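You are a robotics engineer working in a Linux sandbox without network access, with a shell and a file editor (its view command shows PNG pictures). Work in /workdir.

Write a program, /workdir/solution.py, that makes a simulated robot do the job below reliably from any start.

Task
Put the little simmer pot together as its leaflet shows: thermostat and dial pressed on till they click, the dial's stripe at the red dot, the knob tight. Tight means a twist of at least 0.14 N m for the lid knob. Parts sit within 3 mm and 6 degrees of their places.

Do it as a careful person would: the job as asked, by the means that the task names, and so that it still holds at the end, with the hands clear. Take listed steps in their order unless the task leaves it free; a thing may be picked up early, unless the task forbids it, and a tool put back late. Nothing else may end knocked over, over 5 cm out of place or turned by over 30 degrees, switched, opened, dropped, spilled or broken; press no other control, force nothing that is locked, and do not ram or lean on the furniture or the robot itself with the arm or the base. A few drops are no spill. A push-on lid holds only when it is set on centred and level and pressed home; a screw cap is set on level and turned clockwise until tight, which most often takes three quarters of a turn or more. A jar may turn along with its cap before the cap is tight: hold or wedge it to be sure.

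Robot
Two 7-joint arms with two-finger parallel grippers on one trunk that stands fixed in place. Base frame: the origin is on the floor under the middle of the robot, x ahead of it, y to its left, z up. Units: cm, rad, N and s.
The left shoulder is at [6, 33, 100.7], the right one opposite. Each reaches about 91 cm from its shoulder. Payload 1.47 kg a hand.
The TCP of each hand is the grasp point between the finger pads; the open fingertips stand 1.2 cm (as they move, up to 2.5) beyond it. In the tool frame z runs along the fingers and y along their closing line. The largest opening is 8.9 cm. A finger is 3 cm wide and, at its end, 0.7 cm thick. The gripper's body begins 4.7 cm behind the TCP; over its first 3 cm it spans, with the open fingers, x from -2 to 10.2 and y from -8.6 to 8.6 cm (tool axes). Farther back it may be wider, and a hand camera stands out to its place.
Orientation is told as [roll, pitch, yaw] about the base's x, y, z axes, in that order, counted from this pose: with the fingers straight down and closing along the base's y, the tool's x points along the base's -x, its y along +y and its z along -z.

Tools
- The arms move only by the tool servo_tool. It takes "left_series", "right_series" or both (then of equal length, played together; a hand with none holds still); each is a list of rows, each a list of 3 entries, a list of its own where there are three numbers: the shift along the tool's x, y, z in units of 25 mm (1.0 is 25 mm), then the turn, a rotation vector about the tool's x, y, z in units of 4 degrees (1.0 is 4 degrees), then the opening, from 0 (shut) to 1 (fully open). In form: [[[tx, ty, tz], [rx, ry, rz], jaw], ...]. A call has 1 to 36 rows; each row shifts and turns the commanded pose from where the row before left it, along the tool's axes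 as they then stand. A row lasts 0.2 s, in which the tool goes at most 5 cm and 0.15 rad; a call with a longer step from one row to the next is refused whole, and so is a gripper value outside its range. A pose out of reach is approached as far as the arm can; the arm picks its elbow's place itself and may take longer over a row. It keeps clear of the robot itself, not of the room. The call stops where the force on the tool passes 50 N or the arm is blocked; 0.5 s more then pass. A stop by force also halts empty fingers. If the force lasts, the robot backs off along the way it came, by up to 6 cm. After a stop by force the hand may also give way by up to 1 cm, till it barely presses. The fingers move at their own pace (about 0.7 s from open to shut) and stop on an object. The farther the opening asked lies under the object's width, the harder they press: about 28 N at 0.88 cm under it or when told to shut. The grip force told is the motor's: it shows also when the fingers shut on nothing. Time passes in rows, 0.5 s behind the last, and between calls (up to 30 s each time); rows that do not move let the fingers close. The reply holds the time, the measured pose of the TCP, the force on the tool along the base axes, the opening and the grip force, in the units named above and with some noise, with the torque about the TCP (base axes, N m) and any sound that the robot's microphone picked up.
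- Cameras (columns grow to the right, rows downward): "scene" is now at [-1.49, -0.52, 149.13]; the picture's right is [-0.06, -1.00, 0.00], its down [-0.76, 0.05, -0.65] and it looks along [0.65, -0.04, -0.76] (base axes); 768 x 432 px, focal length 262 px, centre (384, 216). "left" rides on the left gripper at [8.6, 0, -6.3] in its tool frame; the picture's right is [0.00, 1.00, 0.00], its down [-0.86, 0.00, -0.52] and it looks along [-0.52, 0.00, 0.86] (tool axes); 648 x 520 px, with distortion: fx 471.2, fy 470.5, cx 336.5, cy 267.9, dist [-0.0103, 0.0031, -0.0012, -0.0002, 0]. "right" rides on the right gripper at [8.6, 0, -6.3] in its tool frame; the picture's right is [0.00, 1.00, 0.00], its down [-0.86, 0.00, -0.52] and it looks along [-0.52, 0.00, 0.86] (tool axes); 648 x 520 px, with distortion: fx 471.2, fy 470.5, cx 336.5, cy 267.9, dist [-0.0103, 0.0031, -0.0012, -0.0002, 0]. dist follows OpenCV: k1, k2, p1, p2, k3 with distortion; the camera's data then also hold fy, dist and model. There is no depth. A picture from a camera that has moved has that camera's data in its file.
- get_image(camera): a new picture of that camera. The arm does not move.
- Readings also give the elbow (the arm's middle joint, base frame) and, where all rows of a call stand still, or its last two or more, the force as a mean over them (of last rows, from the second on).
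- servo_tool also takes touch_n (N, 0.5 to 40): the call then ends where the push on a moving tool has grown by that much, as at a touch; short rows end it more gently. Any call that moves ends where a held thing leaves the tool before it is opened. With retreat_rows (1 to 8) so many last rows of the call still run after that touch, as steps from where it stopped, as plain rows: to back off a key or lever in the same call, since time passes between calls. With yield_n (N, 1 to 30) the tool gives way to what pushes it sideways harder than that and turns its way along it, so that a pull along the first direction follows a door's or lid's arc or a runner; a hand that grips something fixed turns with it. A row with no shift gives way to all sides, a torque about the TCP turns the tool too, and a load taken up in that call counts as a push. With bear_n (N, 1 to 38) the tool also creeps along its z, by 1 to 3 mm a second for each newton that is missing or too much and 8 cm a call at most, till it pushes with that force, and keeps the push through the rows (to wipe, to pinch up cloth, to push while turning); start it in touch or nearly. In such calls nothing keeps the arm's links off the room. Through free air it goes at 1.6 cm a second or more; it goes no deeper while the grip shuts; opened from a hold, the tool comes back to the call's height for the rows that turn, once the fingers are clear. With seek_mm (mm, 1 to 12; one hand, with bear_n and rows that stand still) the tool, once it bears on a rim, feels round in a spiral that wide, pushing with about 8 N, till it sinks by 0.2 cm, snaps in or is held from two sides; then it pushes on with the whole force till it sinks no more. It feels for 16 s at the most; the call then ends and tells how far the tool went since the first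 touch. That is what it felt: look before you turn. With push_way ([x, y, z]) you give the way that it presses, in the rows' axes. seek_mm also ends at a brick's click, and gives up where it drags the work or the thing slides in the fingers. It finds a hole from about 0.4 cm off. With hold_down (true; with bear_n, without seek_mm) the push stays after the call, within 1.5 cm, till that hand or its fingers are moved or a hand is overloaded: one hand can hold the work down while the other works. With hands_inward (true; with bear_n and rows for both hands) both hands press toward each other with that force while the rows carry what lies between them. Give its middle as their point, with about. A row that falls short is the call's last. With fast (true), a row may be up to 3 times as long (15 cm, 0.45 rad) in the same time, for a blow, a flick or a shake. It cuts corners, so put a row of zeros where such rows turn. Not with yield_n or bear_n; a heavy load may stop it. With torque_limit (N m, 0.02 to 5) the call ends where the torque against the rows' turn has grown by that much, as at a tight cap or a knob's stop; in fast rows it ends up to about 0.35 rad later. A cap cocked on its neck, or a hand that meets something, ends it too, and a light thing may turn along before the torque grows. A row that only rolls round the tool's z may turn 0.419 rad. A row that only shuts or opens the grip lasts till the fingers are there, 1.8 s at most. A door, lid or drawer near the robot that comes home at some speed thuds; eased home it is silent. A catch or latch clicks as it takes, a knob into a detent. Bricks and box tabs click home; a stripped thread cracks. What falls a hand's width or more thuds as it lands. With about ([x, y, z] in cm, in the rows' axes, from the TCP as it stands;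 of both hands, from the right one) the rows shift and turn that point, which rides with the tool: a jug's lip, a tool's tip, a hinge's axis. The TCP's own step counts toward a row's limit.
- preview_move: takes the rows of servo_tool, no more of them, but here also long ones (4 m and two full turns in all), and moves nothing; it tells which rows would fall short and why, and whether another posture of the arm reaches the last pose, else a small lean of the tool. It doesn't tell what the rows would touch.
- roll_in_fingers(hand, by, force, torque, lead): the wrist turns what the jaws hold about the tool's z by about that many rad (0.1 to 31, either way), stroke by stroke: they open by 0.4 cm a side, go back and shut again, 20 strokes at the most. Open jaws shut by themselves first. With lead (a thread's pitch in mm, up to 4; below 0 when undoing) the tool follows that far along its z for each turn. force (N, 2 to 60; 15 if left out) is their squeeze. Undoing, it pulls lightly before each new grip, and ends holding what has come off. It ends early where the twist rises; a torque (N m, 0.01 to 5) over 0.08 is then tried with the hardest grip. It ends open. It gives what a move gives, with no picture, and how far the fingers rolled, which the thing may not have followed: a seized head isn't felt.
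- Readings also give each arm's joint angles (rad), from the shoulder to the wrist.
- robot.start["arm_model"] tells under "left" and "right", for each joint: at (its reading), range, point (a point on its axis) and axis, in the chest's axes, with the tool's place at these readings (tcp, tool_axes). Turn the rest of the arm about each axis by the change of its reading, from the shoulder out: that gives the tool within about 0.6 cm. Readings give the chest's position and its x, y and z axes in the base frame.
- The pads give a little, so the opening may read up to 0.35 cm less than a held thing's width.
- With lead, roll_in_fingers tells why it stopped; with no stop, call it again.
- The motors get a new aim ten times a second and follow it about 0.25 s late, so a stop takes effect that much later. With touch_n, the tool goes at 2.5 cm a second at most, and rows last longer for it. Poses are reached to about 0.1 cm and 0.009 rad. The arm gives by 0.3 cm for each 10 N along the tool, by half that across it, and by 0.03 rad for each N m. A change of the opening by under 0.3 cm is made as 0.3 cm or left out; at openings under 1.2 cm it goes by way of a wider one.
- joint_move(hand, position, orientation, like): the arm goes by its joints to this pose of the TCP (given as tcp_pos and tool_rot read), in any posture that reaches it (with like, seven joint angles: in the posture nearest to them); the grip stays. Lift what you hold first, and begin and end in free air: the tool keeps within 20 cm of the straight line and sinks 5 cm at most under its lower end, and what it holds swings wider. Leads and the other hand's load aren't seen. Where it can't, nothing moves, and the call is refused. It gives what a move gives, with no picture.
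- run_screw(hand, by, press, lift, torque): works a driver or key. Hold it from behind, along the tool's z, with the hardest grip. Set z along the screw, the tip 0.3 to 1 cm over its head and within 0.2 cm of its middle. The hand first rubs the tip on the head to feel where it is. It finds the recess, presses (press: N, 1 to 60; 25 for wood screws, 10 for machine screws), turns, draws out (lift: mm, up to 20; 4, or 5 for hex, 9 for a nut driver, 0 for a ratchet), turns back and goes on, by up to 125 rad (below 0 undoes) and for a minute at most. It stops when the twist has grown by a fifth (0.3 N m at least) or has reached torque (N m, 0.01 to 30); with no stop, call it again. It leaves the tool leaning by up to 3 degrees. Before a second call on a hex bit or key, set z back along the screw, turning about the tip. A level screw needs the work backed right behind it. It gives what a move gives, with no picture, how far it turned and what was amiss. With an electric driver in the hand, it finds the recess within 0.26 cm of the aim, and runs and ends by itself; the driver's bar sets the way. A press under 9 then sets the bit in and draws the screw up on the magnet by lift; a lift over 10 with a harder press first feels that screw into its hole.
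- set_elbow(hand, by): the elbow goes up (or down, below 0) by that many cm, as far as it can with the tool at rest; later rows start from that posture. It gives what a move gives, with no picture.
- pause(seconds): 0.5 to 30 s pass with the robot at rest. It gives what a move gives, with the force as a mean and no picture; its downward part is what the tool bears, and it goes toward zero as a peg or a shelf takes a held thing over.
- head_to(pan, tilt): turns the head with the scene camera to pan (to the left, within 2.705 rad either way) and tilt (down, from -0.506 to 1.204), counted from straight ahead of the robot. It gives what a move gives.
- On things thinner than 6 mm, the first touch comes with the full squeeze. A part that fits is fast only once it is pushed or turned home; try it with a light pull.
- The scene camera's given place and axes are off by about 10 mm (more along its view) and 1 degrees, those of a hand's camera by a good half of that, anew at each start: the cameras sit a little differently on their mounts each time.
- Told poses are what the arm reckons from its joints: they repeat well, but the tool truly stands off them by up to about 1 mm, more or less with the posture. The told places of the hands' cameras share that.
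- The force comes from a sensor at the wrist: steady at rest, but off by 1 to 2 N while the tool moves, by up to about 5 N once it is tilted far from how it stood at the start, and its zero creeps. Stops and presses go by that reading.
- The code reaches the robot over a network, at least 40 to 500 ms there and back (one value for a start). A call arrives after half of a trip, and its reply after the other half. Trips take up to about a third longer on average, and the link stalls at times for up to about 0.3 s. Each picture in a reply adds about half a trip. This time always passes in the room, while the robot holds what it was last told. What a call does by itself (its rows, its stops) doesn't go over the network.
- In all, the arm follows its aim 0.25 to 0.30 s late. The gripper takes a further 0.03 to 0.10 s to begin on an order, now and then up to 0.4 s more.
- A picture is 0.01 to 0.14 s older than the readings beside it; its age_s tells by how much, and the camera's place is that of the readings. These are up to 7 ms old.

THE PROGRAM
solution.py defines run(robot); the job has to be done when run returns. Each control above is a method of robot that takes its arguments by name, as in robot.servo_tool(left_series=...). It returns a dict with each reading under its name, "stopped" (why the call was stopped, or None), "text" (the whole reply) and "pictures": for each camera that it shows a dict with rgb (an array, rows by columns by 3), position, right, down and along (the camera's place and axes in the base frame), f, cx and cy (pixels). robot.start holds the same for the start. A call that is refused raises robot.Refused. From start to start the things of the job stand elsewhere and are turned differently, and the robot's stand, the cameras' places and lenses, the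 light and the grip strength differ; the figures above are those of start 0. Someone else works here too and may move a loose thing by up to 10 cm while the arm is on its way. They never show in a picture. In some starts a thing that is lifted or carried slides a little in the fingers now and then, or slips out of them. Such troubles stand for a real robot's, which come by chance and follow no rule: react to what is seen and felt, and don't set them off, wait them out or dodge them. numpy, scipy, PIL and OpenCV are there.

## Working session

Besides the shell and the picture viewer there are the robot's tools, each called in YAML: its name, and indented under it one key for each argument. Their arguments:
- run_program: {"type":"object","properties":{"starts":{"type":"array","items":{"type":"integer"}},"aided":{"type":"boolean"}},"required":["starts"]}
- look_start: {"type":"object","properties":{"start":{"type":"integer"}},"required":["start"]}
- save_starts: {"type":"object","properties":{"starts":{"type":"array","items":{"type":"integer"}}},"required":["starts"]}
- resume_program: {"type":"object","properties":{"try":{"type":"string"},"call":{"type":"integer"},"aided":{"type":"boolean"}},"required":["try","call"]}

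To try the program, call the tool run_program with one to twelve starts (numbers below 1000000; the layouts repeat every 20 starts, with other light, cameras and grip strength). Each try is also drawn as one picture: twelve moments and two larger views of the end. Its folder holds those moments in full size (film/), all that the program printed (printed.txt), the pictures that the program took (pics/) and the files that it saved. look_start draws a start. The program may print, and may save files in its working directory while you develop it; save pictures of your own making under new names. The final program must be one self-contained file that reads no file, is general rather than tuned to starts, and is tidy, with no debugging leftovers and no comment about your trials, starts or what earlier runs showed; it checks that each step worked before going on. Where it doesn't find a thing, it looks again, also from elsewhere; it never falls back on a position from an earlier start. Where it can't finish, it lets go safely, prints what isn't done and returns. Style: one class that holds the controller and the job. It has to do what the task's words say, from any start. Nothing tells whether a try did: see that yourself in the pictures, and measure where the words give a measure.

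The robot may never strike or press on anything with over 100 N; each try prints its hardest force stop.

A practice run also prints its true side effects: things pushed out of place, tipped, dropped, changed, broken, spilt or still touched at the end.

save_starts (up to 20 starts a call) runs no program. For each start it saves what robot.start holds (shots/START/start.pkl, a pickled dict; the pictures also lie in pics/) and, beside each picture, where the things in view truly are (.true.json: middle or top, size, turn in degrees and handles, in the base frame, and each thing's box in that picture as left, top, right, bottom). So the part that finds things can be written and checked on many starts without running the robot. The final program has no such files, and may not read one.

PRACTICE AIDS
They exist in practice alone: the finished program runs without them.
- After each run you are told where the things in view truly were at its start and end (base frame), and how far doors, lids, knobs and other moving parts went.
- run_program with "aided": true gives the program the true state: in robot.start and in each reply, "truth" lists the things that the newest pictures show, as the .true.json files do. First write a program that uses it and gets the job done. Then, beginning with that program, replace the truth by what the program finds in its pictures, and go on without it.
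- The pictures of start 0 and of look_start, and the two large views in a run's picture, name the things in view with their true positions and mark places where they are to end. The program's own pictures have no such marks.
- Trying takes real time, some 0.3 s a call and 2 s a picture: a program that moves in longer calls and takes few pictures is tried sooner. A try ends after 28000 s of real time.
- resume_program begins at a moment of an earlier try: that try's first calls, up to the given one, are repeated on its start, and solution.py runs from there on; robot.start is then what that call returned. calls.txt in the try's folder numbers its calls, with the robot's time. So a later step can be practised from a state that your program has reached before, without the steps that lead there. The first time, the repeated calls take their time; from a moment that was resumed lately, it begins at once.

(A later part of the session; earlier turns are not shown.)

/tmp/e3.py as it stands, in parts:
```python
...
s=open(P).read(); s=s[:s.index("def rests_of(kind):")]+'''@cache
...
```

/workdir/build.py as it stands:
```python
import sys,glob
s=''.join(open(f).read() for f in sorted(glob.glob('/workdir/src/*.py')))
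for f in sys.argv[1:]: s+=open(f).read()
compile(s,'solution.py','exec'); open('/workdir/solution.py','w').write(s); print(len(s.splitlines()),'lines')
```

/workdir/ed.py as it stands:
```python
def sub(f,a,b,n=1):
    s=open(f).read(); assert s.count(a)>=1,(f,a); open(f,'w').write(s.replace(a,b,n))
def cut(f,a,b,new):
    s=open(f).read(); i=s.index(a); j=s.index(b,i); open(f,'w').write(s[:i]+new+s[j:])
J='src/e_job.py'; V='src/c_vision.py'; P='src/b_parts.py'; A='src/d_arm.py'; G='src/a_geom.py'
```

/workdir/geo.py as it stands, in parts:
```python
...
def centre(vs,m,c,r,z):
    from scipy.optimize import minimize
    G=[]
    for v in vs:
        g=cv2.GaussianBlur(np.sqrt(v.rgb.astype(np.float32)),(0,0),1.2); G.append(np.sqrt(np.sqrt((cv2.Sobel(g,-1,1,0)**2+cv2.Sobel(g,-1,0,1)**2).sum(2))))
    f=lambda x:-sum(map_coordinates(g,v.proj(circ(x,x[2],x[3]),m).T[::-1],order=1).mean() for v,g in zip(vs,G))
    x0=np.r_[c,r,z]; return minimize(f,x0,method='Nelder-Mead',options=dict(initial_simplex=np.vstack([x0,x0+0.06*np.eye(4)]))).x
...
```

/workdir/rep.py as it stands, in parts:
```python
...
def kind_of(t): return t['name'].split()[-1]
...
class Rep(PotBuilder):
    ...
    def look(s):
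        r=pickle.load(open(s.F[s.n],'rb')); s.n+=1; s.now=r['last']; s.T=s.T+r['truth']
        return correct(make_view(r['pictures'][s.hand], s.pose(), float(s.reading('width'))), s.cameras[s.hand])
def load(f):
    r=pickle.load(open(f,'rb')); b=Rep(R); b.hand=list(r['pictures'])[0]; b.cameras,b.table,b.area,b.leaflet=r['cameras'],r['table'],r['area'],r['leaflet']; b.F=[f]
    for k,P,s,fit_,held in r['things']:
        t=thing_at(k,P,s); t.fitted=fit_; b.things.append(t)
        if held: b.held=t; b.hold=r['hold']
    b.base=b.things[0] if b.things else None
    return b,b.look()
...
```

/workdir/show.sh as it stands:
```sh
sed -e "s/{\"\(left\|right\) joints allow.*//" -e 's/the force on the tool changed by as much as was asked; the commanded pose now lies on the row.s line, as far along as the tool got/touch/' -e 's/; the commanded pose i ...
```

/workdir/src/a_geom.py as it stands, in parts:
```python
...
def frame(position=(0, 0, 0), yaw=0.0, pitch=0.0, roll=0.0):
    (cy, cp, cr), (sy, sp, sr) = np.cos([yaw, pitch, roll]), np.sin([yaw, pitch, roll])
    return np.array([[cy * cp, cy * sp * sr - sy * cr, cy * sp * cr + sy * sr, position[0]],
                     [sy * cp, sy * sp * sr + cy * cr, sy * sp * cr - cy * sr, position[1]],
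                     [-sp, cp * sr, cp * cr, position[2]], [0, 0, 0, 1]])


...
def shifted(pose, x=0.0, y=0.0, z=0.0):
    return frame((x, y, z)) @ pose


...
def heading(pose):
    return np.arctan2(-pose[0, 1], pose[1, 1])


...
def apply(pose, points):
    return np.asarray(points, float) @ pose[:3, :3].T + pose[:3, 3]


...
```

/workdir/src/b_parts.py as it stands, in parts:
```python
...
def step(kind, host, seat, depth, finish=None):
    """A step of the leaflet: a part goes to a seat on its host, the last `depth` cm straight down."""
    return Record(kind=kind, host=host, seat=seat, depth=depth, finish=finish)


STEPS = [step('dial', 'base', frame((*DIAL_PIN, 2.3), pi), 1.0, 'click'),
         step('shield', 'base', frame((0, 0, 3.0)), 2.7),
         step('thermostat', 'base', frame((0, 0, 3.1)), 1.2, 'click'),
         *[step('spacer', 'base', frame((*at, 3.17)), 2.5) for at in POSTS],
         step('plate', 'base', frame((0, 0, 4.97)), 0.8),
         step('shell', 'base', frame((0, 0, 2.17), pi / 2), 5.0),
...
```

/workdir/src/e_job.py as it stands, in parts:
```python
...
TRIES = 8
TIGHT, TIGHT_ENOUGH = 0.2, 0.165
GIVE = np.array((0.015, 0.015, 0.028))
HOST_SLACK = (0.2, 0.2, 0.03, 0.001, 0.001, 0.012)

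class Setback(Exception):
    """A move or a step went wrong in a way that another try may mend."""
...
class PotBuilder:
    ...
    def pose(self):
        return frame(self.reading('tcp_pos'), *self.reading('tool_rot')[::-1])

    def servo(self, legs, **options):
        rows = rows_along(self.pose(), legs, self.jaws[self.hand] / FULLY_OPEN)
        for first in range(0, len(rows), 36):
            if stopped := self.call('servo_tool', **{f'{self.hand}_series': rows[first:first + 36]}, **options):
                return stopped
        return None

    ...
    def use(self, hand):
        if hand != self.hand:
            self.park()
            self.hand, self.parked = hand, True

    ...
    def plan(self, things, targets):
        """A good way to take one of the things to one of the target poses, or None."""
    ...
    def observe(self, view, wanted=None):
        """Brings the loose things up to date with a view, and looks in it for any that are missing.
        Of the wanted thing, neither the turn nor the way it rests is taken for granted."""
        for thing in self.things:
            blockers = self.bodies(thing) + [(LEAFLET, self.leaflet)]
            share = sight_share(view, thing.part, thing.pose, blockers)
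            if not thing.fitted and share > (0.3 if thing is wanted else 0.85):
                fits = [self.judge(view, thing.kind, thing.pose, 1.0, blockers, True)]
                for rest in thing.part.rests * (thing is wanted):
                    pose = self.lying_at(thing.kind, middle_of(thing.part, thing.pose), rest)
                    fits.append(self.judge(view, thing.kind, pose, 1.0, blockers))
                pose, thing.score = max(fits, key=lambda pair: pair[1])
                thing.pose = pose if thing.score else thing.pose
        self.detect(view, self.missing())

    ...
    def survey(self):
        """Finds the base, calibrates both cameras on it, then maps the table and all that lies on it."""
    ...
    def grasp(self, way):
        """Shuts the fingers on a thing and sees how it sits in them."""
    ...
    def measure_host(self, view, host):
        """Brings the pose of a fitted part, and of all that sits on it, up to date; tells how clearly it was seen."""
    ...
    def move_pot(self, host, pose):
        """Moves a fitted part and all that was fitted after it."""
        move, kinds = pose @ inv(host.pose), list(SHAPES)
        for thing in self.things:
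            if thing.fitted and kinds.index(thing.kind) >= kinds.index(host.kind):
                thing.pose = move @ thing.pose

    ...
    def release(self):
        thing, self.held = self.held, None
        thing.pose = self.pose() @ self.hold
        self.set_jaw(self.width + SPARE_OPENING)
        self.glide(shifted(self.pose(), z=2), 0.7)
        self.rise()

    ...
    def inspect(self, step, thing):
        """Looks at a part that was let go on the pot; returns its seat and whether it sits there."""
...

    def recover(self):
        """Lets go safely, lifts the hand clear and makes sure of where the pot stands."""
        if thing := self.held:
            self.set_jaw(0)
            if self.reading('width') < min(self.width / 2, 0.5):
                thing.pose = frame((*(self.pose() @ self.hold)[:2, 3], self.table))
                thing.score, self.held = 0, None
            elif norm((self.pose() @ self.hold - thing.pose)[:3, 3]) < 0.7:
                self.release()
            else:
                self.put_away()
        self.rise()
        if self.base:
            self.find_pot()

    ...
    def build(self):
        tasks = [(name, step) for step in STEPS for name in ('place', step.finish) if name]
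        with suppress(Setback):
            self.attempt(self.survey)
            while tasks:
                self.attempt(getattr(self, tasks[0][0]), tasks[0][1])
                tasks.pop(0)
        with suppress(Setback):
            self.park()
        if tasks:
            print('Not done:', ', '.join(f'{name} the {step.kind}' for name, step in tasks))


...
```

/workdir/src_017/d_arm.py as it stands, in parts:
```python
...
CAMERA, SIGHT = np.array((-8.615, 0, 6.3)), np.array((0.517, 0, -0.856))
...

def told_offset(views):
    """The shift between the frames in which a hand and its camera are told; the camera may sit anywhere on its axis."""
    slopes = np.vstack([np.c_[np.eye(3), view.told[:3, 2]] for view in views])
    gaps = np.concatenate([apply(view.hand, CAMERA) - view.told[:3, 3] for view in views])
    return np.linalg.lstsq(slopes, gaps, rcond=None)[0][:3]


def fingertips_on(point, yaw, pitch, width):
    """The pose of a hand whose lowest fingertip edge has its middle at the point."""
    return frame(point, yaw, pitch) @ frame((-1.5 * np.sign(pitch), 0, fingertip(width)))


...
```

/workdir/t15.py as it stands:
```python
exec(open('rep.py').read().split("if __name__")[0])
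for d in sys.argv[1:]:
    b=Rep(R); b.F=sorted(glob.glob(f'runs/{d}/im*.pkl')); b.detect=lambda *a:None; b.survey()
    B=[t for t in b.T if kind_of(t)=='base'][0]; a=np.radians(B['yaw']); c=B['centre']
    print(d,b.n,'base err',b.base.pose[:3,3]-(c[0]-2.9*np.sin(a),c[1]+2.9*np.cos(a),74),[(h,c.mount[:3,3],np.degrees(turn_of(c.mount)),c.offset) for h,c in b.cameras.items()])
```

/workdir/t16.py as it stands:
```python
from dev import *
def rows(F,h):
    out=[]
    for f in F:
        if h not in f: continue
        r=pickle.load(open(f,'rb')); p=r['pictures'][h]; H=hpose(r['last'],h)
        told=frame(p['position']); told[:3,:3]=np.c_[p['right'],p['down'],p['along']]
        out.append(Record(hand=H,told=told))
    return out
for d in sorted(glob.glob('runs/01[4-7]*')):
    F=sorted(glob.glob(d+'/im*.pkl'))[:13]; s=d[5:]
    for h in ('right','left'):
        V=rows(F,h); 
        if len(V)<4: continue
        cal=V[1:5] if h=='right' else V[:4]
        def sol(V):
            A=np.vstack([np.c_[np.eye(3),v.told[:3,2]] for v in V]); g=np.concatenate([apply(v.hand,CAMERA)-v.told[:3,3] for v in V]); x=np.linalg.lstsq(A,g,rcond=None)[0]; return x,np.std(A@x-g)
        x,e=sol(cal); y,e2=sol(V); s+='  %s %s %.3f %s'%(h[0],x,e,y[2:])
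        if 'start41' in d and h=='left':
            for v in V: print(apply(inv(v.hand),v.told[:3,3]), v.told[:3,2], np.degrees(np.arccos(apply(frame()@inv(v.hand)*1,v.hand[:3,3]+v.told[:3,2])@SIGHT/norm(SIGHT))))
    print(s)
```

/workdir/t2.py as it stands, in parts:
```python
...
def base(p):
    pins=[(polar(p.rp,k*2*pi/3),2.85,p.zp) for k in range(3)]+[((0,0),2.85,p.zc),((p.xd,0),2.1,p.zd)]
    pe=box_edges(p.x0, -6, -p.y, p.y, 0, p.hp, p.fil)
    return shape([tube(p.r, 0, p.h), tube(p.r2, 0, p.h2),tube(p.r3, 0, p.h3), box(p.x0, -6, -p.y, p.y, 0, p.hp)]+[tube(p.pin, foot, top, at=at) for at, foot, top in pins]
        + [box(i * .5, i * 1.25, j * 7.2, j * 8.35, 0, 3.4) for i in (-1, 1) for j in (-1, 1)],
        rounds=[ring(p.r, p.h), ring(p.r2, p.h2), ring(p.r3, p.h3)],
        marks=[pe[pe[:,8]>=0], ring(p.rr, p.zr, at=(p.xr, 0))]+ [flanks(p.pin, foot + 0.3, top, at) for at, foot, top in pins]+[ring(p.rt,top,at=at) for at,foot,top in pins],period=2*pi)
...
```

```bash
cd /workdir && cat > t17.py <<'E'
from dev import *
exec(open('t16.py').read().split("for d in sorted")[0])
for d in sorted(glob.glob('runs/01[4-7]*')):
    F=sorted(glob.glob(d+'/im*.pkl')); s=d[5:]
    for h in ('right','left'):
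        V=rows(F[:13],h)
        if len(V)<4: continue
        cal=V[1:5] if h=='right' else V[:4]
        W=rows(F[:60],h)
        def sol(V,w):
            A=np.vstack([np.c_[np.eye(3),-v.hand[:3,:3]] for v in V]); g=np.concatenate([(v.hand-v.told)[:3,3] for v in V])
            A=np.vstack([A,[0,0,w,0,0,0]]); g=np.r_[g,0.03*w]
            x=np.linalg.lstsq(A,g,rcond=None)[0]; return x[:3],x[3:]-CAMERA,np.std(A@x-g)
        x,c,e=sol(cal,1); y,c2,e2=sol(W,0); s+='  %s %s %s %.3f | %s %s %d'%(h[0],x,c,e,y,c2,len(W))
    print(s.replace('0.','.').replace('  ',' '))
E
python3 t17.py
```

```text
014_start14 r [.08 .01 .03] [-.01 -.  -.01] .017 | [.07 .01 .04] [.  .  .01] 27 l [-.14 -.01 .02] [-.02 .01 .03] .028 | [-.14 .  -. ] [ .  .01 -.01] 33
014_start2 r [-.02 -.07 .03] [ .02 -.02 -.01] .022 | [-.01 -.06 .01] [-.  -.01 -.02] 26 l [.03 .1 .04] [-.02 .02 .03] .018 | [.03 .1 .02] [-.  .  .01] 34
014_start8 r [-.05 -.03 .03] [ .15 -.01 -.24] .008 | [-.05 -.03 .08] [ .13 -.  -.18] 39 l [.08 .02 .04] [.01 .01 .04] .008 | [.08 .04 .05] [-.  .01 .05] 6
015_start13 r [-.04 .06 .03] [ .  -.  -.02] .012 | [-.06 .05 .07] [-.  .  .03] 26 l [ .09 -.1  .03] [-.01 -.02 .01] .032 | [ .08 -.11 .04] [-.01 -.01 .04] 34
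015_start8 r [-.04 -.04 .02] [ .14 .  -.25] .011 | [-.04 -.03 .04] [ .14 .  -.22] 20 l [.11 .02 .02] [ .01 -.02 -.02] .021 | [.1 .03 .05] [-.  -.  .03] 40
016_start13 r [-.07 .05 .04] [.  .  .01] .020 | [-.07 .05 .06] [-.01 .  .03] 26 l [ .09 -.11 .03] [ .02 -.01 -.02] .018 | [ .08 -.11 .05] [-.  -.01 .02] 34
016_start17 r [-.07 -.03 .03] [.01 .01 .04] .022 | [-.04 -.03 .05] [-.  -.  .02] 28 l [.08 .02 .03] [-.02 .01 .02] .016 | [.09 .03 .01] [-.01 .  -. ] 32
016_start3 r [-.07 -.  .03] [-.01 -.  . ] .015 | [-.07 .01 .02] [ . -. -.] 36 l [ .1 -.05 .01] [ . . -.] .033 | [ .1 -.04 -.03] [-.  .01 -.04] 24
016_start8 r [-.05 -.02 .03] [ .15 -.01 -.25] .008 | [-.04 -.03 .04] [ .14 .  -.23] 22 l [.09 .05 .03] [.01 .  .02] .011 | [ .1  .04 -.02] [ .  -.01 -.03] 38
017_start40 r [-.08 .01 .03] [.01 .  . ] .011 | [-.07 -.  .02] [ .  -.01 -.01] 7 l [ .12 -.02 .02] [-.01 .01 .01] .020 | [ .13 -.02 -.12] [ .01 .  -.13] 6
017_start41 r [-.01 -.07 .03] [-.01 .  -.03] .019 | [-.01 -.05 .03] [-.01 -.01 .01] 7 l [.1 .1 .01] [-.22 .03 -.2 ] .032 | [ .09 .1 -.06] [-.21 .01 -.27] 6
017_start44 r [.01 .06 .03] [-.01 .01 -. ] .014 | [.02 .06 .02] [-.  -.  -.01] 7 l [-.06 -.1  .03] [.  .  .03] .016 | [-.06 -.09 .06] [-.01 .  .05] 6
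017_start45 r [ .06 -.  .03] [ .01 -.01 . ] .016 | [.06 .02 .09] [.  .  .06] 11 l [-.13 .02 .03] [-.01 -.01 .05] .008 | [-.14 .  .06] [.  .  .05] 40
017_start46 r [.05 .03 .03] [-.02 -.01 -.01] .015 | [.04 .02 .03] [-.01 .01 .01] 20 l [-.09 -.04 .03] [-.  -.02 .01] .032 | [-.09 -.03 -.01] [-.  .  -.01] 40
017_start49 r [-.03 -.05 .02] [ .01 .  -.02] .029 | [-.04 -.05 .03] [ .01 .01 -. ] 7 l [.08 .01 .03] [.  .  .01] .014 | [.08 .02 .01] [-.  .  -.02] 6
017_start50 r [-.03 -.02 .04] [ .02 -.01 .05] .024 | [-.04 -.04 .15] [-.01 -.01 .14] 7 l [.07 .05 .03] [.01 .02 .03] .022 | [.07 .06 .01] [-.  .02 .01] 6
017_start51 r [.06 .07 .03] [-.  .01 .01] .014 | [.05 .06 .09] [-.02 .01 .05] 41 l [-.11 -.09 .03] [-.01 -.02 .05] .035 | [-.11 -.09 .02] [-.  -.02 .03] 6
017_start52 r [ .08 -.04 .03] [-.01 -.  . ] .015 | [ .08 -.04 .02] [-.01 .  -.01] 7 l [-.1  .1  .02] [-. . .] .009 | [-.1  .1 -.02] [ .01 -.  -.04] 6
017_start55 r [-.01 -.05 .02] [-.01 .01 -.01] .026 | [-.02 -.04 .02] [-.  .01 -.01] 7 l [.06 .06 .02] [-.01 -.  -. ] .022 | [ .08 .05 -.01] [-.  .01 -.02] 6
017_start56 r [ .08 -.01 .02] [ .01 .01 -.01] .016 | [ .07 -.01 .02] [ .01 .01 -.01] 7 l [-.11 .03 .04] [.01 .  .03] .030 | [-.12 .05 .06] [-.01 -.  .05] 6
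017_start59 r [-.09 -.05 .03] [-.02 -.  .02] .021 | [-.07 -.05 -.01] [ .  -.01 -.04] 24 l [.11 .08 .03] [-.01 -.  .02] .020 | [ .12 .06 -.02] [ .  .01 -.03] 36
```

```bash
cd /workdir && cat > /tmp/e1.py <<'E'
from ed import *
cut(A,'def told_offset','def fingertips_on','''def told_offset(views):
    """The small and mostly level shift between the frames in which a hand and its camera are told."""
    slopes = np.vstack([np.c_[np.eye(3), view.hand[:3, :3]] for view in views] + [np.eye(6)[2]])
    gaps = np.concatenate([(view.hand - view.told)[:3, 3] for view in views] + [[0.03]])
    return np.linalg.lstsq(slopes, gaps, rcond=None)[0][:3]


''')
E
PYTHONPATH=. python3 /tmp/e1.py && python3 build.py && cat rep.py dev.py && python3 t15.py 017_start41 017_start44 016_start8 017_start50 017_start59 2>&1 | cut -c1-220
```

```text
1635 lines
import resource,sys,glob,pickle,time
exec(''.join(open(f).read() for f in sorted(glob.glob('/workdir/src/*.py'))))
np.set_printoptions(precision=2,suppress=True,linewidth=200)
def kind_of(t): return t['name'].split()[-1]
def check(t,T):
    c=middle_of(t.part,t.pose); C=[x for x in T if kind_of(x)==t.kind]
    if not C: return '?'
    x=min(C,key=lambda x:norm(c[:2]-x['centre'][:2])); e=norm(c[:2]-x['centre'][:2]); dt=np.degrees(tilt(t.pose))-x['tilt']; da=0
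    if t.part.period and x['tilt']<10: da=np.degrees(wrap(heading(t.pose)-np.radians(x['yaw'])-{'dial':-pi/2,'shield':pi/2,'plate':pi/2}.get(t.kind,0),t.part.period))
    return '' if t.kind=='base' or (e<0.4 and abs(dt)<25 and abs(da)<8) else '!!(e%.1f t%.0f a%.0f)'%(e,dt,da)
class R:
    start=pickle.load(open('shots/11/start.pkl','rb'))
    class Refused(Exception): pass
class Rep(PotBuilder):
    n=0; T=[]
    def travel(s,g): pass
    def look_at(s,*a): return s.look()
    def search_for(s,*a): pass
    def look(s):
        r=pickle.load(open(s.F[s.n],'rb')); s.n+=1; s.now=r['last']; s.T=s.T+r['truth']
        return correct(make_view(r['pictures'][s.hand], s.pose(), float(s.reading('width'))), s.cameras[s.hand])
def load(f):
    r=pickle.load(open(f,'rb')); b=Rep(R); b.hand=list(r['pictures'])[0]; b.cameras,b.table,b.area,b.leaflet=r['cameras'],r['table'],r['area'],r['leaflet']; b.F=[f]
    for k,P,s,fit_,held in r['things']:
        t=thing_at(k,P,s); t.fitted=fit_; b.things.append(t)
        if held: b.held=t; b.hold=r['hold']
    b.base=b.things[0] if b.things else None
    return b,b.look()
if __name__=='__main__':
  for d in sys.argv[2:]:
    F=sorted(glob.glob(f'runs/{d}/im*.pkl'))
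    if sys.argv[1]=='survey':
        b=Rep(R); b.F=F; t=time.time()
        try: b.survey()
        except Exception as e: print(d,'EXC',repr(e)); continue
        print(d,'%.0fs'%(time.time()-t),resource.getrusage(0).ru_maxrss//1024,'MB missing',b.missing(),'min %.2f'%min(t.score for t in b.things),[t.kind+'%.2f'%t.score+check(t,b.T) for t in b.things if check(t,b.T)],flush=True)
    else:
        out=[]
        for f in F[13:]:
            b,v=load(f)
            if b.held: continue
            L=[t for t in b.things if not t.fitted and norm(project(v,middle_of(t.part,t.pose))-(336,268))<130 and norm(v.pose[:3,3]-t.pose[:3,3])<36 and t.pose[2,3]<b.table+2.8 and apart(t.pose,b.base.pose)>10]
            for t in L[:1]:
                bl=b.bodies(t); sc=[b.judge(v,t.kind,b.lying_at(t.kind,middle_of(t.part,t.pose),r),1.0,bl)[1] for r in t.part.rests]
                b.missing=lambda:[]; b.observe(v,t); out.append('%s:%s%s%s'%(f[-12:-9].strip('_m'),t.kind[:5],np.round(sc,2),check(t,b.T)))
        print(d,' '.join(out),flush=True)
import glob,pickle,os,time,sys
exec(''.join(open('/workdir/src/'+f).read() for f in ('a_geom.py','b_parts.py','c_vision.py','d_arm.py')))
from mont import mont
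np.set_printoptions(precision=2,suppress=True,linewidth=200)
def hpose(last,h):
    r,p,y=last[h+'_tool_rot']; return frame(last[h+'_tcp_pos'],y,p,r)
def loadv(f,mount=None):
    r=pickle.load(open(f,'rb')); h,p=list(r['pictures'].items())[0]; v=correct(make_view(p,np.eye(4),8.8),Record(mount=np.eye(4),offset=(0,0,0),cast=(0,0))); v.hand=h; v.truth=r.get('truth'); v.file=f
    if 'last' in r: v.H=hpose(r['last'],h); v.w=r['last'][h+'_width']
    else:
        C=frame((-8.62,0,6.27)); C[:3,:3]=np.array([[0,1,0],[0.856,0,0.517],[0.517,0,-0.856]]).T; v.H=v.told@inv(C); v.w=8.87
    pass; v.blockers=[(hand_solids(v.w)[:8],v.H)]
    if mount is not None: v.pose=v.told@mount[h]
    return v
def draw(v,items,scale=2,crop=None,g=0.65):
    im=cv2.resize((255*(np.clip(v.rgb[...,::-1],0,255)/255)**g).astype('u1'),None,fx=scale,fy=scale,interpolation=cv2.INTER_CUBIC); A=[]
    for k,pose,*b in items:
        part=SHAPES[k]; P,n=contour(v,part,part.edges,pose,*b)
        if not len(P): continue
        px=project(v,apply(pose,P)); o,c=match(v,px,n,2); A.append(px)
        for p,oo,cc in zip(px,o,c): cv2.circle(im,tuple(np.round((p+0.5)*scale-0.5).astype(int)),1,(0,255,0) if abs(oo)<0.8 and cc>0.4 else (0,255,255) if cc>0.4 else (0,0,255),-1)
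    if crop and A:
        A=np.vstack(A); lo=np.maximum(A.min(0)-12,0)*scale; hi=(A.max(0)+12)*scale; im=im[int(lo[1]):int(hi[1]),int(lo[0]):int(hi[0])]
        s=crop/max(im.shape); im=cv2.resize(im,None,fx=s,fy=s,interpolation=cv2.INTER_AREA)
    return im
def tpose(t):
    n=t['name'].split()[-1]; c=t['centre']; a=np.radians(t['yaw'])
    if n=='base': return n,frame((c[0]-2.9*np.sin(a),c[1]+2.9*np.cos(a),74),a+pi/2)
    if t['tilt']>45: return n,frame((c[0],c[1],74),a)@frame((-1.3,0,1),pitch=pi/2)
    return n,frame((c[0],c[1],74),a+{'dial':-pi/2,'shield':pi/2,'plate':pi/2}.get(n,0))
def loadd(f):
    r=pickle.load(open(f,'rb')); h,p=list(r['pictures'].items())[0]; H=hpose(r['last'],h); w=r['last'][h+'_width']
    c=r['cameras'][h]; c=Record(mount=c[0],cast=c[1],offset=(0,0,0)) if isinstance(c,tuple) else c; v=correct(make_view(p,H,w),c); v.side,v.H,v.w,v.r,v.truth,v.file=h,H,w,r,r['truth'],f
    v.held=[(k,H@r['hold']) for k,P,s,fit_,held in r['things'] if held]; v.things=[(k,P) for k,P,s,fit_,held in r['things'] if not held]; return v
def imf(d,n): return glob.glob(f'runs/{d}*/im{n:03d}_*.pkl')[0]
def overlay(v,scale=1):
    A=v.held+v.things; return draw(v,[(k,P,[(SHAPES[a].solids,b) for a,b in A if b is not P]) for k,P in A],scale)
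017_start41 13 base err [-0.1  -0.03  0.21] [('right', array([0.07, 0.15, 0.93]), array([ 0.03,  0.28, -1.83]), array([-0.01, -0.07,  0.03])), ('left', array([0.28, 1.04, 1.13]), array([0.18, 0.73, 0.01]), array([0.1 , 0
017_start44 13 base err [-0.2   0.05  0.08] [('right', array([-0.45,  0.2 ,  0.5 ]), array([ 0.31,  0.47, -0.47]), array([0.01, 0.06, 0.03])), ('left', array([ 0.07,  0.06, -0.19]), array([ 0.02, -0.43,  0.26]), array([-
016_start8 13 base err [ 0.   -0.06  0.19] [('right', array([-0.15, -0.19, -1.84]), array([ 0.41, -0.15,  0.28]), array([-0.05, -0.02,  0.03])), ('left', array([-0.51,  0.41,  0.64]), array([0.33, 0.21, 0.85]), array([0.
017_start50 13 base err [-0.09  0.01 -0.03] [('right', array([ 0.37,  0.37, -0.94]), array([ 0.68,  0.05, -0.21]), array([-0.03, -0.02,  0.04])), ('left', array([ 0.  , -0.58, -0.3 ]), array([ 0.21,  0.01, -0.38]), array
017_start59 13 base err [-0.04 -0.01  0.03] [('right', array([-0.36, -0.29, -0.59]), array([-0.21,  0.16, -0.36]), array([-0.09, -0.05,  0.03])), ('left', array([-0.01,  0.16,  0.91]), array([-0.41,  0.06, -0.32]), array
```

```bash
cd /workdir && cat > t15.py <<'E'
exec(open('rep.py').read().split("if __name__")[0])
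class Q(Rep):
    def calibrate_camera(s):
        v=super().calibrate_camera(); s.E=getattr(s,'E',[])+[s.base.pose[:3,3].copy()]; return v
for d in sys.argv[1:]:
    b=Q(R); b.F=sorted(glob.glob(f'runs/{d}/im*.pkl')); b.detect=lambda *a:None; b.survey()
    B=[t for t in b.T if kind_of(t)=='base'][0]; a=np.radians(B['yaw']); c=B['centre']
    print(d,b.n,'base err',*(np.array(b.E)-(c[0]-2.9*np.sin(a),c[1]+2.9*np.cos(a),74)),flush=True)
E
(python3 t15.py 016_start13 016_start17 016_start3 016_start8 017_start40 017_start41 017_start44 017_start45 > /tmp/o1 2>&1 &  python3 t15.py 017_start46 017_start49 017_start50 017_start51 017_start52 017_start55 017_start56 017_start59 > /tmp/o2 2>&1; wait); sleep 5; cat /tmp/o1 /tmp/o2
```

```text
016_start13 13 base err [-0.06 -0.04 -0.05] [-0.13  0.02  0.07]
016_start17 13 base err [0.08 0.05 0.09] [-0.06  0.03  0.09]
016_start3 13 base err [-0.17 -0.    0.01] [-0.06  0.01  0.03]
016_start8 13 base err [-0.05 -0.19  0.22] [ 0.   -0.06  0.19]
017_start40 13 base err [ 0.01  0.23 -0.04] [0.08 0.11 0.06]
017_start41 13 base err [-0.09  0.03  0.05] [-0.1  -0.03  0.21]
017_start44 13 base err [-0.08  0.06  0.11] [-0.2   0.05  0.08]
017_start45 13 base err [ 0.07 -0.04  0.06] [-0.07 -0.02 -0.08]
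017_start46 13 base err [-0.05 -0.06  0.07] [-0.04 -0.05  0.07]
017_start49 13 base err [0.01 0.01 0.05] [-0.02  0.04  0.02]
017_start50 13 base err [-0.1   0.01  0.09] [-0.09  0.01 -0.03]
017_start51 13 base err [-0.05 -0.05  0.04] [-0.01  0.06 -0.  ]
017_start52 13 base err [-0.08 -0.06  0.16] [-0.06  0.12  0.1 ]
017_start55 13 base err [-0.05 -0.13  0.09] [-0.1   0.03  0.14]
017_start56 13 base err [-0.09 -0.06  0.14] [-0.04 -0.01  0.05]
017_start59 13 base err [-0.02  0.    0.05] [-0.04 -0.01  0.03]
```

```bash
cd /workdir && grep -H -i "left the\|thud\|leaves" runs/01[2-7]*/printed.txt | cut -c1-260 | head -20; cat fake.py | head -60
```

```text
runs/013_start7/printed.txt:[51.64, 0.37, 93.36] [-0.012, -0.016, -1.068] [0.5, 0.1, 0.6] [-0.02, 0.09, -0.01] 4.4 0.2 thud 
runs/014_start14/printed.txt:[75 t154] servo_tool STOP stopped in row 4 (left hand): the held thing left the tool; the commanded pose is now the measured one [ 59.36  25.18  84.16  -0.01  -0.18 176.59] F [-0.4  0.3 -0.1] w 0.0 HEARD None
runs/014_start14/printed.txt:stopped in row 4 (left hand): the held thing left the tool; the commanded pose is now the measured one
runs/016_start3/printed.txt:[367 t733] servo_tool STOP stopped in row 8 (right hand): the held thing left the tool; the commanded pose is now the measured one [ 42.42 -43.38  93.75  -0.1    0.27 153.61] F [-0.3  0.   0.5] w 0.0 HEARD None
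runs/016_start3/printed.txt:stopped in row 8 (right hand): the held thing left the tool; the commanded pose is now the measured one
runs/017_start45/printed.txt:[81 t158] servo_tool STOP stopped in row 4 (left hand): the held thing left the tool; the commanded pose is now the measured one [ 52.08  35.66  83.46  -0.06  -0.13 132.58] F [ 0.2  0.2 -0.6] w 0.0 HEARD None
runs/017_start45/printed.txt:stopped in row 4 (left hand): the held thing left the tool; the commanded pose is now the measured one
runs/017_start51/printed.txt:[41 t76] servo_tool STOP stopped in row 7 (right hand): the held thing left the tool; the commanded pose is now the measured one [ 53.98 -48.15  90.19  -0.21   0.08 138.31] F [ 0.   0.  -0.3] w 0.0 HEARD thud
runs/017_start51/printed.txt:stopped in row 7 (right hand): the held thing left the tool; the commanded pose is now the measured one
import sys,json,glob,pickle,time
exec(''.join(open(f).read() for f in sorted(glob.glob('/workdir/src/*.py')))+open('/workdir/hook.py').read())
class FakeRobot:
    class Refused(Exception): pass
    def __init__(s,start): s.start=start
class Fake(PotBuilder):
    def setup(s,i,jit=None):
        T={}
        for f in glob.glob(f'shots/{i}/pics/*.true.json'):
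            for t in json.load(open(f))['things']: T[t['name'],tuple(t['centre'])]=t
        s.truth=[thing_at(*tpose(t),0.7) for t in T.values() if t['name'].split()[-1] in SHAPES]
        s.B=[t for t in s.truth if t.kind=='base'][0]; L=[t for t in T.values() if 'leaf' in t['name']]; x,y=s.B.pose[:2,3]
        s.L=frame((L[0]['centre'][0]-9.3,L[0]['centre'][1],74),np.radians(L[0]['yaw']+90)) if L else frame((x+17,y,74))
        s.A=np.array((x-23,x+35,min(y-49.5,min(t.pose[1,3] for t in s.truth)-5.8),max(y+49.5,max(t.pose[1,3] for t in s.truth)+5.8))); s.notes=[]; s.now=dict(s.now); s.vias=0
    def put(s,pose,q=None):
        h=s.hand; q=posture(s.arms[h],pose) if q is None else q
        if q is None: s.notes.append('servo-out'); q=s.reading('joint angles')
        s.now.update({h+'_tcp_pos':pose[:3,3],h+'_tool_rot':Rotation.from_matrix(pose[:3,:3]).as_euler('xyz'),h+'_joint angles':q})
    def call(s,control,**a):
        if control=='joint_move': s.put(frame(a['position'],*a['orientation'][::-1]),np.array(a['like'])); s.vias+=1
        s.now[s.hand+'_width']=s.jaws[s.hand] or s.w
    def servo(s,legs,**o): s.put(legs[-1][0]); s.now[s.hand+'_width']=s.jaws[s.hand] or s.w
    def look(s): return Record(hand=s.pose())
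    def observe(s,*a): pass
    def measure_hold(s,*a): return 1
    def inspect(s,step,thing): return thing.pose,True
    def press(s,f): pass
    def find_pot(s): pass
    def click(s,t): s.sounds=['snap']; super().click(t)
    def turn_knob(s,knob,stroke,hold): s.travel(shifted(stroke[0],z=5)); s.put(shifted(stroke[-2],z=4))
    def feel_in(s,seat): s.put(seat@inv(s.hold)); return True
    def plan_screwing(s,*a):
        t0=time.time(); p=super().plan_screwing(*a); s.notes.append('SCREW holder %s yaw %.2f tilt %.2f q %s; n%d tilt %.2f %.1fs'%(p[0],heading(p[1]),tilt(p[1]),posture(s.arms[p[0]],p[1]),len(p[3]),tilt(p[3][0]),time.time()-t0)); return p
    def measure_host(s,v,h): return 1
    def plan(s,*a,**k):
        p=super().plan(*a,**k)
        if p: s.w=p.width; s.last=p
        return p
    def travel(s,g):
        n=s.vias; super().travel(g)
        if s.vias-n>1: s.notes.append('via')
    def lower(s,goal,slow,touch): s.put(goal); return slow==2.0
    def release(s):
        p=s.last; s.notes.append('%s:%s%.2f%s c%.1f'%(s.held.kind[:5],s.hand[0],tilt(p.thing.pose@p.grip),'>%.2f'%tilt(p.target@p.grip) if tilt(p.thing.pose)>1 else '',p.cost)); super().release()
    def survey(s):
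        s.use('right'); s.travel(frame((52,-2,112),-pi/2,0.45))
        s.base=s.B; s.B.fitted=True; s.things=[s.B]; x,y,_=s.B.pose[:3,3]
        s.area, s.leaflet = np.array((x - 25, x + 35, y - 47.5, y + 47.5)), frame((x + 10, y, s.table))
        for hand,side in SIDES.items():
            s.use(hand); point=apply(s.B.pose,(-1,0,3)); az=bearing(s.arms[hand],point)
            W=[(point,span,az+side*turn,pitch) for turn,pitch,span in [(0.6, 0, 27), (2.2, 0.1, 30), (3.6, 0.5, 24), (5.4, 0, 24)]]+[(np.array((x-3,y+side*aside,74)),47,side*pi/2,pitch) for aside,pitch in ((10,.4),(37,.2))]
            for k,w in enumerate(W):
                s.look_at(*w); d=inv(aimed_at(*w))@s.pose()
                if norm(d[:3,3])>5 or norm(turn_of(d))>0.35: s.notes.append('look%s%d(%.0f,%.1f)'%(hand[0],k,norm(d[:3,3]),norm(turn_of(d))))
        s.things=s.truth; s.area=s.A; s.leaflet=s.L
for i in map(int,sys.argv[1:]):
    t0=time.time(); b=Fake(FakeRobot(pickle.load(open(f'shots/{i}/start.pkl','rb')))); b.setup(i)
    try: b.build()
    except Setback as e: print('SETBACK',e)
    print(i,'%.0fs'%(time.time()-t0),' | '.join(b.notes),flush=True)
```

```bash
cd /workdir && cat > /tmp/e2.py <<'E'
from ed import *
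sub(J,'''    def recover(self):''','''    def centre(self, step):
        """Sees that turning the knob has left the crock in its place, or else draws it back by the knob."""
        crock, lid, knob = map(self.fitted, ('crock', 'lid', 'knob'))
        for play in (0, LID_PLAY, 0, 0):
            before = crock.pose
            seat, seated = self.inspect(step, crock)
            if seated:
                return
            miss, crock.pose, after = (seat - crock.pose)[:2, 3], before, crock.pose
            self.move_pot(crock, frame((*after[:2, 3], seat[2, 3]), heading(before)))
            knob.pose = frame(apply(lid.pose, (0, 0, KNOB_HOME)))
            if not (way := self.plan([knob], [knob.pose])):
                break
            self.use(way.hand)
            self.grasp(way)
            self.servo([(shifted(self.pose(), *miss * (1 + play / norm(miss))), 0.1)], touch_n=15)
            self.release()
        raise Setback('the crock is not in the middle of the shell')

    def recover(self):''')
sub(J,"for name in ('place', step.finish) if name]\n","for name in ('place', step.finish) if name]\n        tasks += [('centre', step) for step in STEPS if step.kind == 'crock']\n")
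sub(J,"TIGHT, TIGHT_ENOUGH = 0.2, 0.165\n","TIGHT, TIGHT_ENOUGH = 0.2, 0.165\nKNOB_HOME, LID_PLAY = 3.68, 0.1\n")
E
PYTHONPATH=. python3 /tmp/e2.py; sh show.sh runs/017_start46 200 | tail -40
```

```text
334 im 57 host shell .82 [.1 .01 .02 . . -.25] err [-.01 -.08 .07] -.8
334 im 57 inspect handle OK .77 [.02 .06 -.06] [-.17 2.81 .29] err [.01 -.04 .11] -.5
334 plan crock right cost 1.6 at [66.5 -18.7] s0.88 yaw -1.53>-1.50 tilt .00>0.00 err [. . .06] .0 1.0s
336 plan crock right cost 1.7 at [66.5 -18.74] s0.77 yaw -1.64>-1.50 tilt .00>0.00 err [-. -.04 .06] .0 .8s
344 im 59 hold crock .59 w 2.07 [-.06 -.04 .03 -.25 .71 -1.19] err [.03 -.01 .06] .0
349 im 60 hold crock .75 w 2.04 [.01 .01 .02 -3.4 -.63 -.7 ] err [-.26 -.11 .55] .0
349 im 60 host shell .69 [.03 .05 -.05 . . .11] err [-.06 -.05 .02] -.7
353 lowered crock touch rel base [.08 .11 5.69 .02 -.25 -.57] F [.2 .4 -2.8] w 2.04
358 im 61 host shell .98 [.02 .05 .01 . . . ] err [-.11 -.03 .03] -.7
358 im 61 inspect crock OK .77 [.06 .09 .09] [.1 .19 -.24] err [-.07 -.03 .11] .0
358 plan lid right cost 3.2 at [70.23 -35.95] s0.92 yaw -2.83>-2.82 tilt .15>0.15 err [-.07 -.05 .06] .0 .8s
360 plan lid right cost 3.0 at [70.23 -35.95] s0.92 yaw -2.92>-2.82 tilt .15>0.15 err [-.07 -.05 .06] .0 .8s
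368 im 63 hold lid .89 w 2.18 [-.02 .07 .07 .46 .04 -2.92] err [-.04 -.01 .13] .0
373 im 64 hold lid .90 w 2.18 [-.01 .01 .01 -.04 .03 . ] err [-.08 -.09 .14] .0
373 im 64 host crock .64 [.02 -.02 .09 . . . ] err [-.04 -.05 .11] .0
377 lowered lid touch rel base [.09 .12 13.07 .09 -.03 -.69] F [-.5 .4 .2] w 2.18
382 im 65 host crock .85 [. .02 -.04 . . . ] err [-.04 -.04 .07] .0
382 im 65 inspect lid OK .95 [.05 -.02 .04] [.09 -.02 .29] err [-.09 -.05 .12] .0
382 plan knob right cost 3.0 at [46.32 -30.69] s0.81 yaw -2.40>-2.55 tilt .15>0.15 err [-.08 -.09 .06] .0 1.2s
384 plan knob right cost 3.0 at [46.42 -30.68] s0.70 yaw -2.38>-2.55 tilt .15>0.15 err [.02 -.08 .06] .0 .6s
392 im 67 hold knob .77 w 3.15 [.03 .03 .03 .46 .2 -3.73] err [-.08 -.02 .08] .0
397 im 68 hold knob .77 w 3.15 [-.04 -.03 -.01 -. .06 .33] err [-.08 -.1 .13] .0
397 im 68 host lid .95 [. .01 .06 . . . ] err [-.08 -.04 .14] .0
401 lowered knob touch rel base [.06 .17 17.16 .07 .01 -15.41] F [-.7 .1 .5] w 3.15
406 im 69 host lid .95 [-.05 -.01 -.02 . . -. ] err [-.03 -.06 .12] .0
406 im 69 inspect knob OK .67 [-.01 -.02 -.03] [.01 .4 1.42] err [-.06 -.07 .08] .0
406 screwplan left yaw -1.05 tilt 1.10 11 tilt .15 11.2s
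417 screw bear [1.3 -.7 .1] > [.3 . 11. ] 6
418 screw start [[63.8 .2] -84.0 87.0 92.0 91.1 152.0]
421 im 70 host lid .95 [.12 -.1 .01 . . . ] err [-.01 -.04 .13] .0
497 servo_tool STOP stopped in row 18 right hand: the torque grew by the amount asked; the commanded pose is now the measured on [63.71 -.01 95.04 11.82 2.1 -157.92] F [.6 .2 1. ] w 3.11 HEARD None
503 screw bear [.5 -.2 .3] > [-1.8 .7 11.6] 6
504 screw before [-.01 -.01 -.02 .02 -.01 -.01 -.01 . -.01 -. -. -.01 -.01 .01 -.01 .01 -.01 . -. -.03 -.02] [[63.8 .1] -83.0 87.0 93.0 90.7 161.0]
507 screw tighten [.22 .23] F [1. -.5 -.1] [[63.8 .1] -84.0 87.0 93.0 90.7 157.0]
509 screw end [[63.8 .1] -84.0 87.0 93.0 90.7 157.0]



END [handle 3 handle 3]
 
```

```bash
cd /workdir && cat > /tmp/e3.py <<'E'
from ed import *
cut(J,'    def centre(self','    def recover','''    def centre(self, step):
        """Sees that turning the knob has left the crock in its place, or else draws it back by the knob."""
        crock, lid, knob = map(self.fitted, ('crock', 'lid', 'knob'))
        for play in (LID_PLAY, 0, 0, 0):
            seat, seated = self.inspect(step, crock)
            if seated:
                return
            miss = (seat - crock.pose)[:2, 3]
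            self.measure_host(self.look(), lid)
            knob.pose = frame(apply(lid.pose, (0, 0, KNOB_HOME)))
            if not (way := self.plan([knob], [knob.pose])):
                break
            self.use(way.hand)
            self.grasp(way)
            self.servo([(shifted(self.pose(), *miss * (1 + play / norm(miss))), 0.1)], touch_n=15)
            self.release()
        raise Setback('the crock is not in the middle of the shell')

''')
sub(J,'''                pose, thing.score = max(fits, key=lambda pair: pair[1])
''','''                pose, thing.score = max(fits, key=lambda pair: pair[1] + 0.04 * (pair is fits[0] and pair[1] > 0))
''')
E
PYTHONPATH=. python3 /tmp/e3.py
python3 - <<'E'
import json,glob
for i in range(20):
    T={}
    for f in glob.glob(f'/workdir/shots/{i}/pics/*.true.json'):
        for t in json.load(open(f))['things']: T[t['name'],tuple(t['centre'])]=t
    print(i,' '.join('%s(%.0f,%.0f)'%(t['name'].split()[-1][:5],*t['centre'][:2]) for t in T.values()))
import pickle
r=pickle.load(open('/workdir/runs/017_start51/im017_right.pkl','rb'))
for t in r['truth']: print(t)
E
```

```text
0 base(60,0) shiel(88,38) space(45,3) space(44,8) space(47,26) plate(57,37) shell(68,20) handl(56,-17) handl(55,-30) crock(69,-19) lid(69,-40) therm(54,17) knob(49,-14) dial(45,-20)
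1 base(63,1) shiel(75,38) space(49,14) space(47,4) space(53,25) plate(55,34) shell(68,18) handl(52,-21) handl(53,-41) crock(67,-18) lid(71,-38) therm(56,14) knob(56,-34) dial(45,-36)
2 base(53,2) shiel(68,40) space(35,0) space(40,14) space(44,13) plate(47,37) shell(58,20) handl(51,-33) handl(40,-36) crock(53,-19) lid(63,-39) therm(38,8) knob(38,-21) dial(39,-29) leafl(84,-8)
3 base(44,-6) shiel(58,33) space(33,12) space(42,34) space(28,-6) plate(31,34) shell(49,12) handl(27,-36) handl(38,-20) crock(50,-24) lid(42,-43) therm(37,7) knob(31,-23) dial(31,-47) leafl(70,-0)
4 base(52,-0) shiel(75,27) space(34,4) space(60,46) space(30,-4) plate(38,39) shell(53,18) handl(33,-12) handl(35,-33) crock(48,-19) lid(52,-37) therm(51,29) knob(34,-20) dial(35,-40)
5 base(43,1) shiel(56,40) space(27,25) space(36,12) space(35,-14) plate(34,37) shell(51,20) handl(26,-21) handl(27,-10) crock(49,-19) lid(50,-39) therm(30,17) knob(29,-31) dial(36,-29) leafl(74,-8)
6 base(61,-0) shiel(72,38) space(47,21) space(52,21) space(57,16) plate(51,39) shell(72,20) handl(54,-18) handl(46,-14) crock(66,-19) lid(70,-36) therm(53,12) knob(46,-31) dial(53,-37)
7 base(49,0) shiel(55,40) space(41,23) space(38,18) space(30,16) plate(35,37) shell(55,21) handl(32,-12) handl(33,9) crock(55,-19) lid(51,-39) therm(39,13) knob(38,-25) dial(40,-32)
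8 base(55,-3) shiel(69,36) space(52,40) space(55,28) space(45,11) plate(41,30) shell(60,15) handl(35,5) handl(43,-48) crock(53,-24) lid(62,-47) therm(39,10) knob(38,-34) dial(49,-38)
9 base(56,2) shiel(73,36) space(35,24) space(35,4) space(42,8) plate(41,41) shell(58,20) handl(54,-33) handl(39,-18) crock(56,-18) lid(69,-37) therm(38,18) knob(44,-34) dial(37,-29)
10 base(46,-3) shiel(54,33) space(37,21) space(32,19) space(29,26) plate(35,37) shell(51,14) handl(27,4) handl(29,-9) crock(39,-26) lid(38,-45) therm(34,10) knob(24,-31) dial(26,-38) leafl(72,-12)
11 base(56,-13) shiel(51,29) space(42,-20) space(41,22) space(38,-2) plate(47,11) shell(64,4) handl(53,-37) handl(43,-43) crock(66,-32) lid(74,-53) therm(51,0) knob(39,-26) dial(54,-48)
12 base(56,1) shiel(64,39) space(36,10) space(38,15) space(42,11) plate(44,36) shell(58,20) handl(39,-43) handl(42,-13) crock(60,-19) lid(55,-39) therm(46,14) knob(39,-23) dial(39,-32)
13 base(67,1) shiel(75,40) space(51,2) space(45,-9) space(49,-3) plate(52,40) shell(69,21) handl(49,-20) handl(48,-35) crock(65,-20) lid(71,-40) therm(49,18) knob(49,-26) dial(54,-41)
14 base(52,-9) shiel(60,31) space(33,-14) space(35,10) space(31,7) plate(39,30) shell(53,12) handl(33,-23) handl(38,-49) crock(56,-28) lid(56,-49) therm(38,16) knob(39,-41) dial(44,-32) leafl(78,-7)
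15 base(63,1) shiel(77,39) space(61,43) space(46,7) space(77,-3) plate(50,36) shell(67,18) handl(47,12) handl(57,-40) crock(67,-19) lid(72,-38) therm(51,18) knob(46,-33) dial(52,-32)
16 base(43,0) shiel(63,35) space(26,7) space(56,-3) space(27,24) plate(37,43) shell(48,20) handl(33,-27) handl(33,-16) crock(47,-19) lid(64,-34) therm(37,32) knob(25,-20) dial(41,-31) leafl(70,4)
17 base(47,1) shiel(60,38) space(28,15) space(31,21) space(36,24) plate(33,37) shell(51,20) handl(30,-12) handl(28,-31) crock(49,-18) lid(54,-38) therm(37,15) knob(35,-29) dial(34,-36)
18 base(48,1) shiel(50,46) space(34,14) space(34,19) space(31,7) plate(32,33) shell(48,20) handl(33,-5) handl(32,-18) crock(58,-36) lid(38,-39) therm(48,29) knob(44,-19) dial(24,-29) leafl(71,8)
19 base(48,-4) shiel(71,32) space(41,25) space(54,28) space(31,-8) plate(39,36) shell(52,14) handl(33,-17) handl(35,-47) crock(50,-24) lid(48,-46) therm(36,12) knob(33,-25) dial(30,-33) leafl(78,-6)
{'name': 'simmer pot base', 'centre': [56.1, -12.7, 76.8], 'size': [16.8, 21.1, 5.6], 'yaw': -90.0, 'tilt': 0, 'foot_top_z': [74.0, 79.6]}
{'name': 'gold heat shield', 'centre': [50.8, 29.2, 74.7], 'size': [12.2, 12.0, 1.5], 'yaw': 1.0, 'tilt': 0, 'foot_top_z': [74.0, 75.5]}
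{'name': 'ceramic spacer', 'centre': [41.7, -19.8, 74.9], 'size': [1.6, 1.6, 1.8], 'yaw': -14.0, 'tilt': 0, 'foot_top_z': [74.0, 75.8]}
{'name': 'ceramic spacer', 'centre': [40.8, 21.9, 74.9], 'size': [1.6, 1.6, 1.8], 'yaw': 94.0, 'tilt': 0, 'foot_top_z': [74.0, 75.8]}
{'name': 'ceramic spacer', 'centre': [38.1, -1.6, 74.9], 'size': [1.6, 1.6, 1.8], 'yaw': -68.0, 'tilt': 0, 'foot_top_z': [74.0, 75.8]}
{'name': 'grey heating plate', 'centre': [46.7, 11.2, 75.0], 'size': [11.2, 11.0, 2.1], 'yaw': -174.0, 'tilt': 0, 'foot_top_z': [74.0, 76.1]}
{'name': 'white pot shell', 'centre': [63.5, 4.5, 79.1], 'size': [17.1, 14.0, 10.3], 'yaw': 0.0, 'tilt': 0, 'foot_top_z': [74.0, 84.3]}
{'name': 'black side handle', 'centre': [52.7, -37.2, 75.0], 'size': [3.7, 4.2, 2.0], 'yaw': -141.0, 'tilt': 0, 'foot_top_z': [74.0, 76.0]}
{'name': 'black side handle', 'centre': [43.0, -43.0, 75.0], 'size': [3.7, 4.2, 2.0], 'yaw': 3.0, 'tilt': 0, 'foot_top_z': [74.0, 76.0]}
{'name': 'little crock', 'centre': [65.6, -31.6, 78.0], 'size': [14.8, 14.8, 8.0], 'yaw': -88.0, 'tilt': 0, 'foot_top_z': [74.0, 82.0]}
{'name': 'little glass lid', 'centre': [73.7, -52.6, 76.4], 'size': [12.8, 12.8, 4.8], 'yaw': 129.0, 'tilt': 0, 'foot_top_z': [74.0, 78.8]}
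{'name': 'blue thermostat', 'centre': [51.4, 0.3, 75.0], 'size': [2.0, 2.0, 2.6], 'yaw': 14.0, 'tilt': 90, 'foot_top_z': [74.0, 76.0]}
{'name': 'lid knob', 'centre': [38.7, -26.5, 75.3], 'size': [3.2, 3.2, 2.7], 'yaw': 166.0, 'tilt': 0, 'foot_top_z': [74.0, 76.7]}
{'name': 'orange dial', 'centre': [41.5, -48.2, 74.9], 'size': [2.8, 2.8, 1.8], 'yaw': -97.0, 'tilt': 180, 'foot_top_z': [74.0, 75.8]}
```

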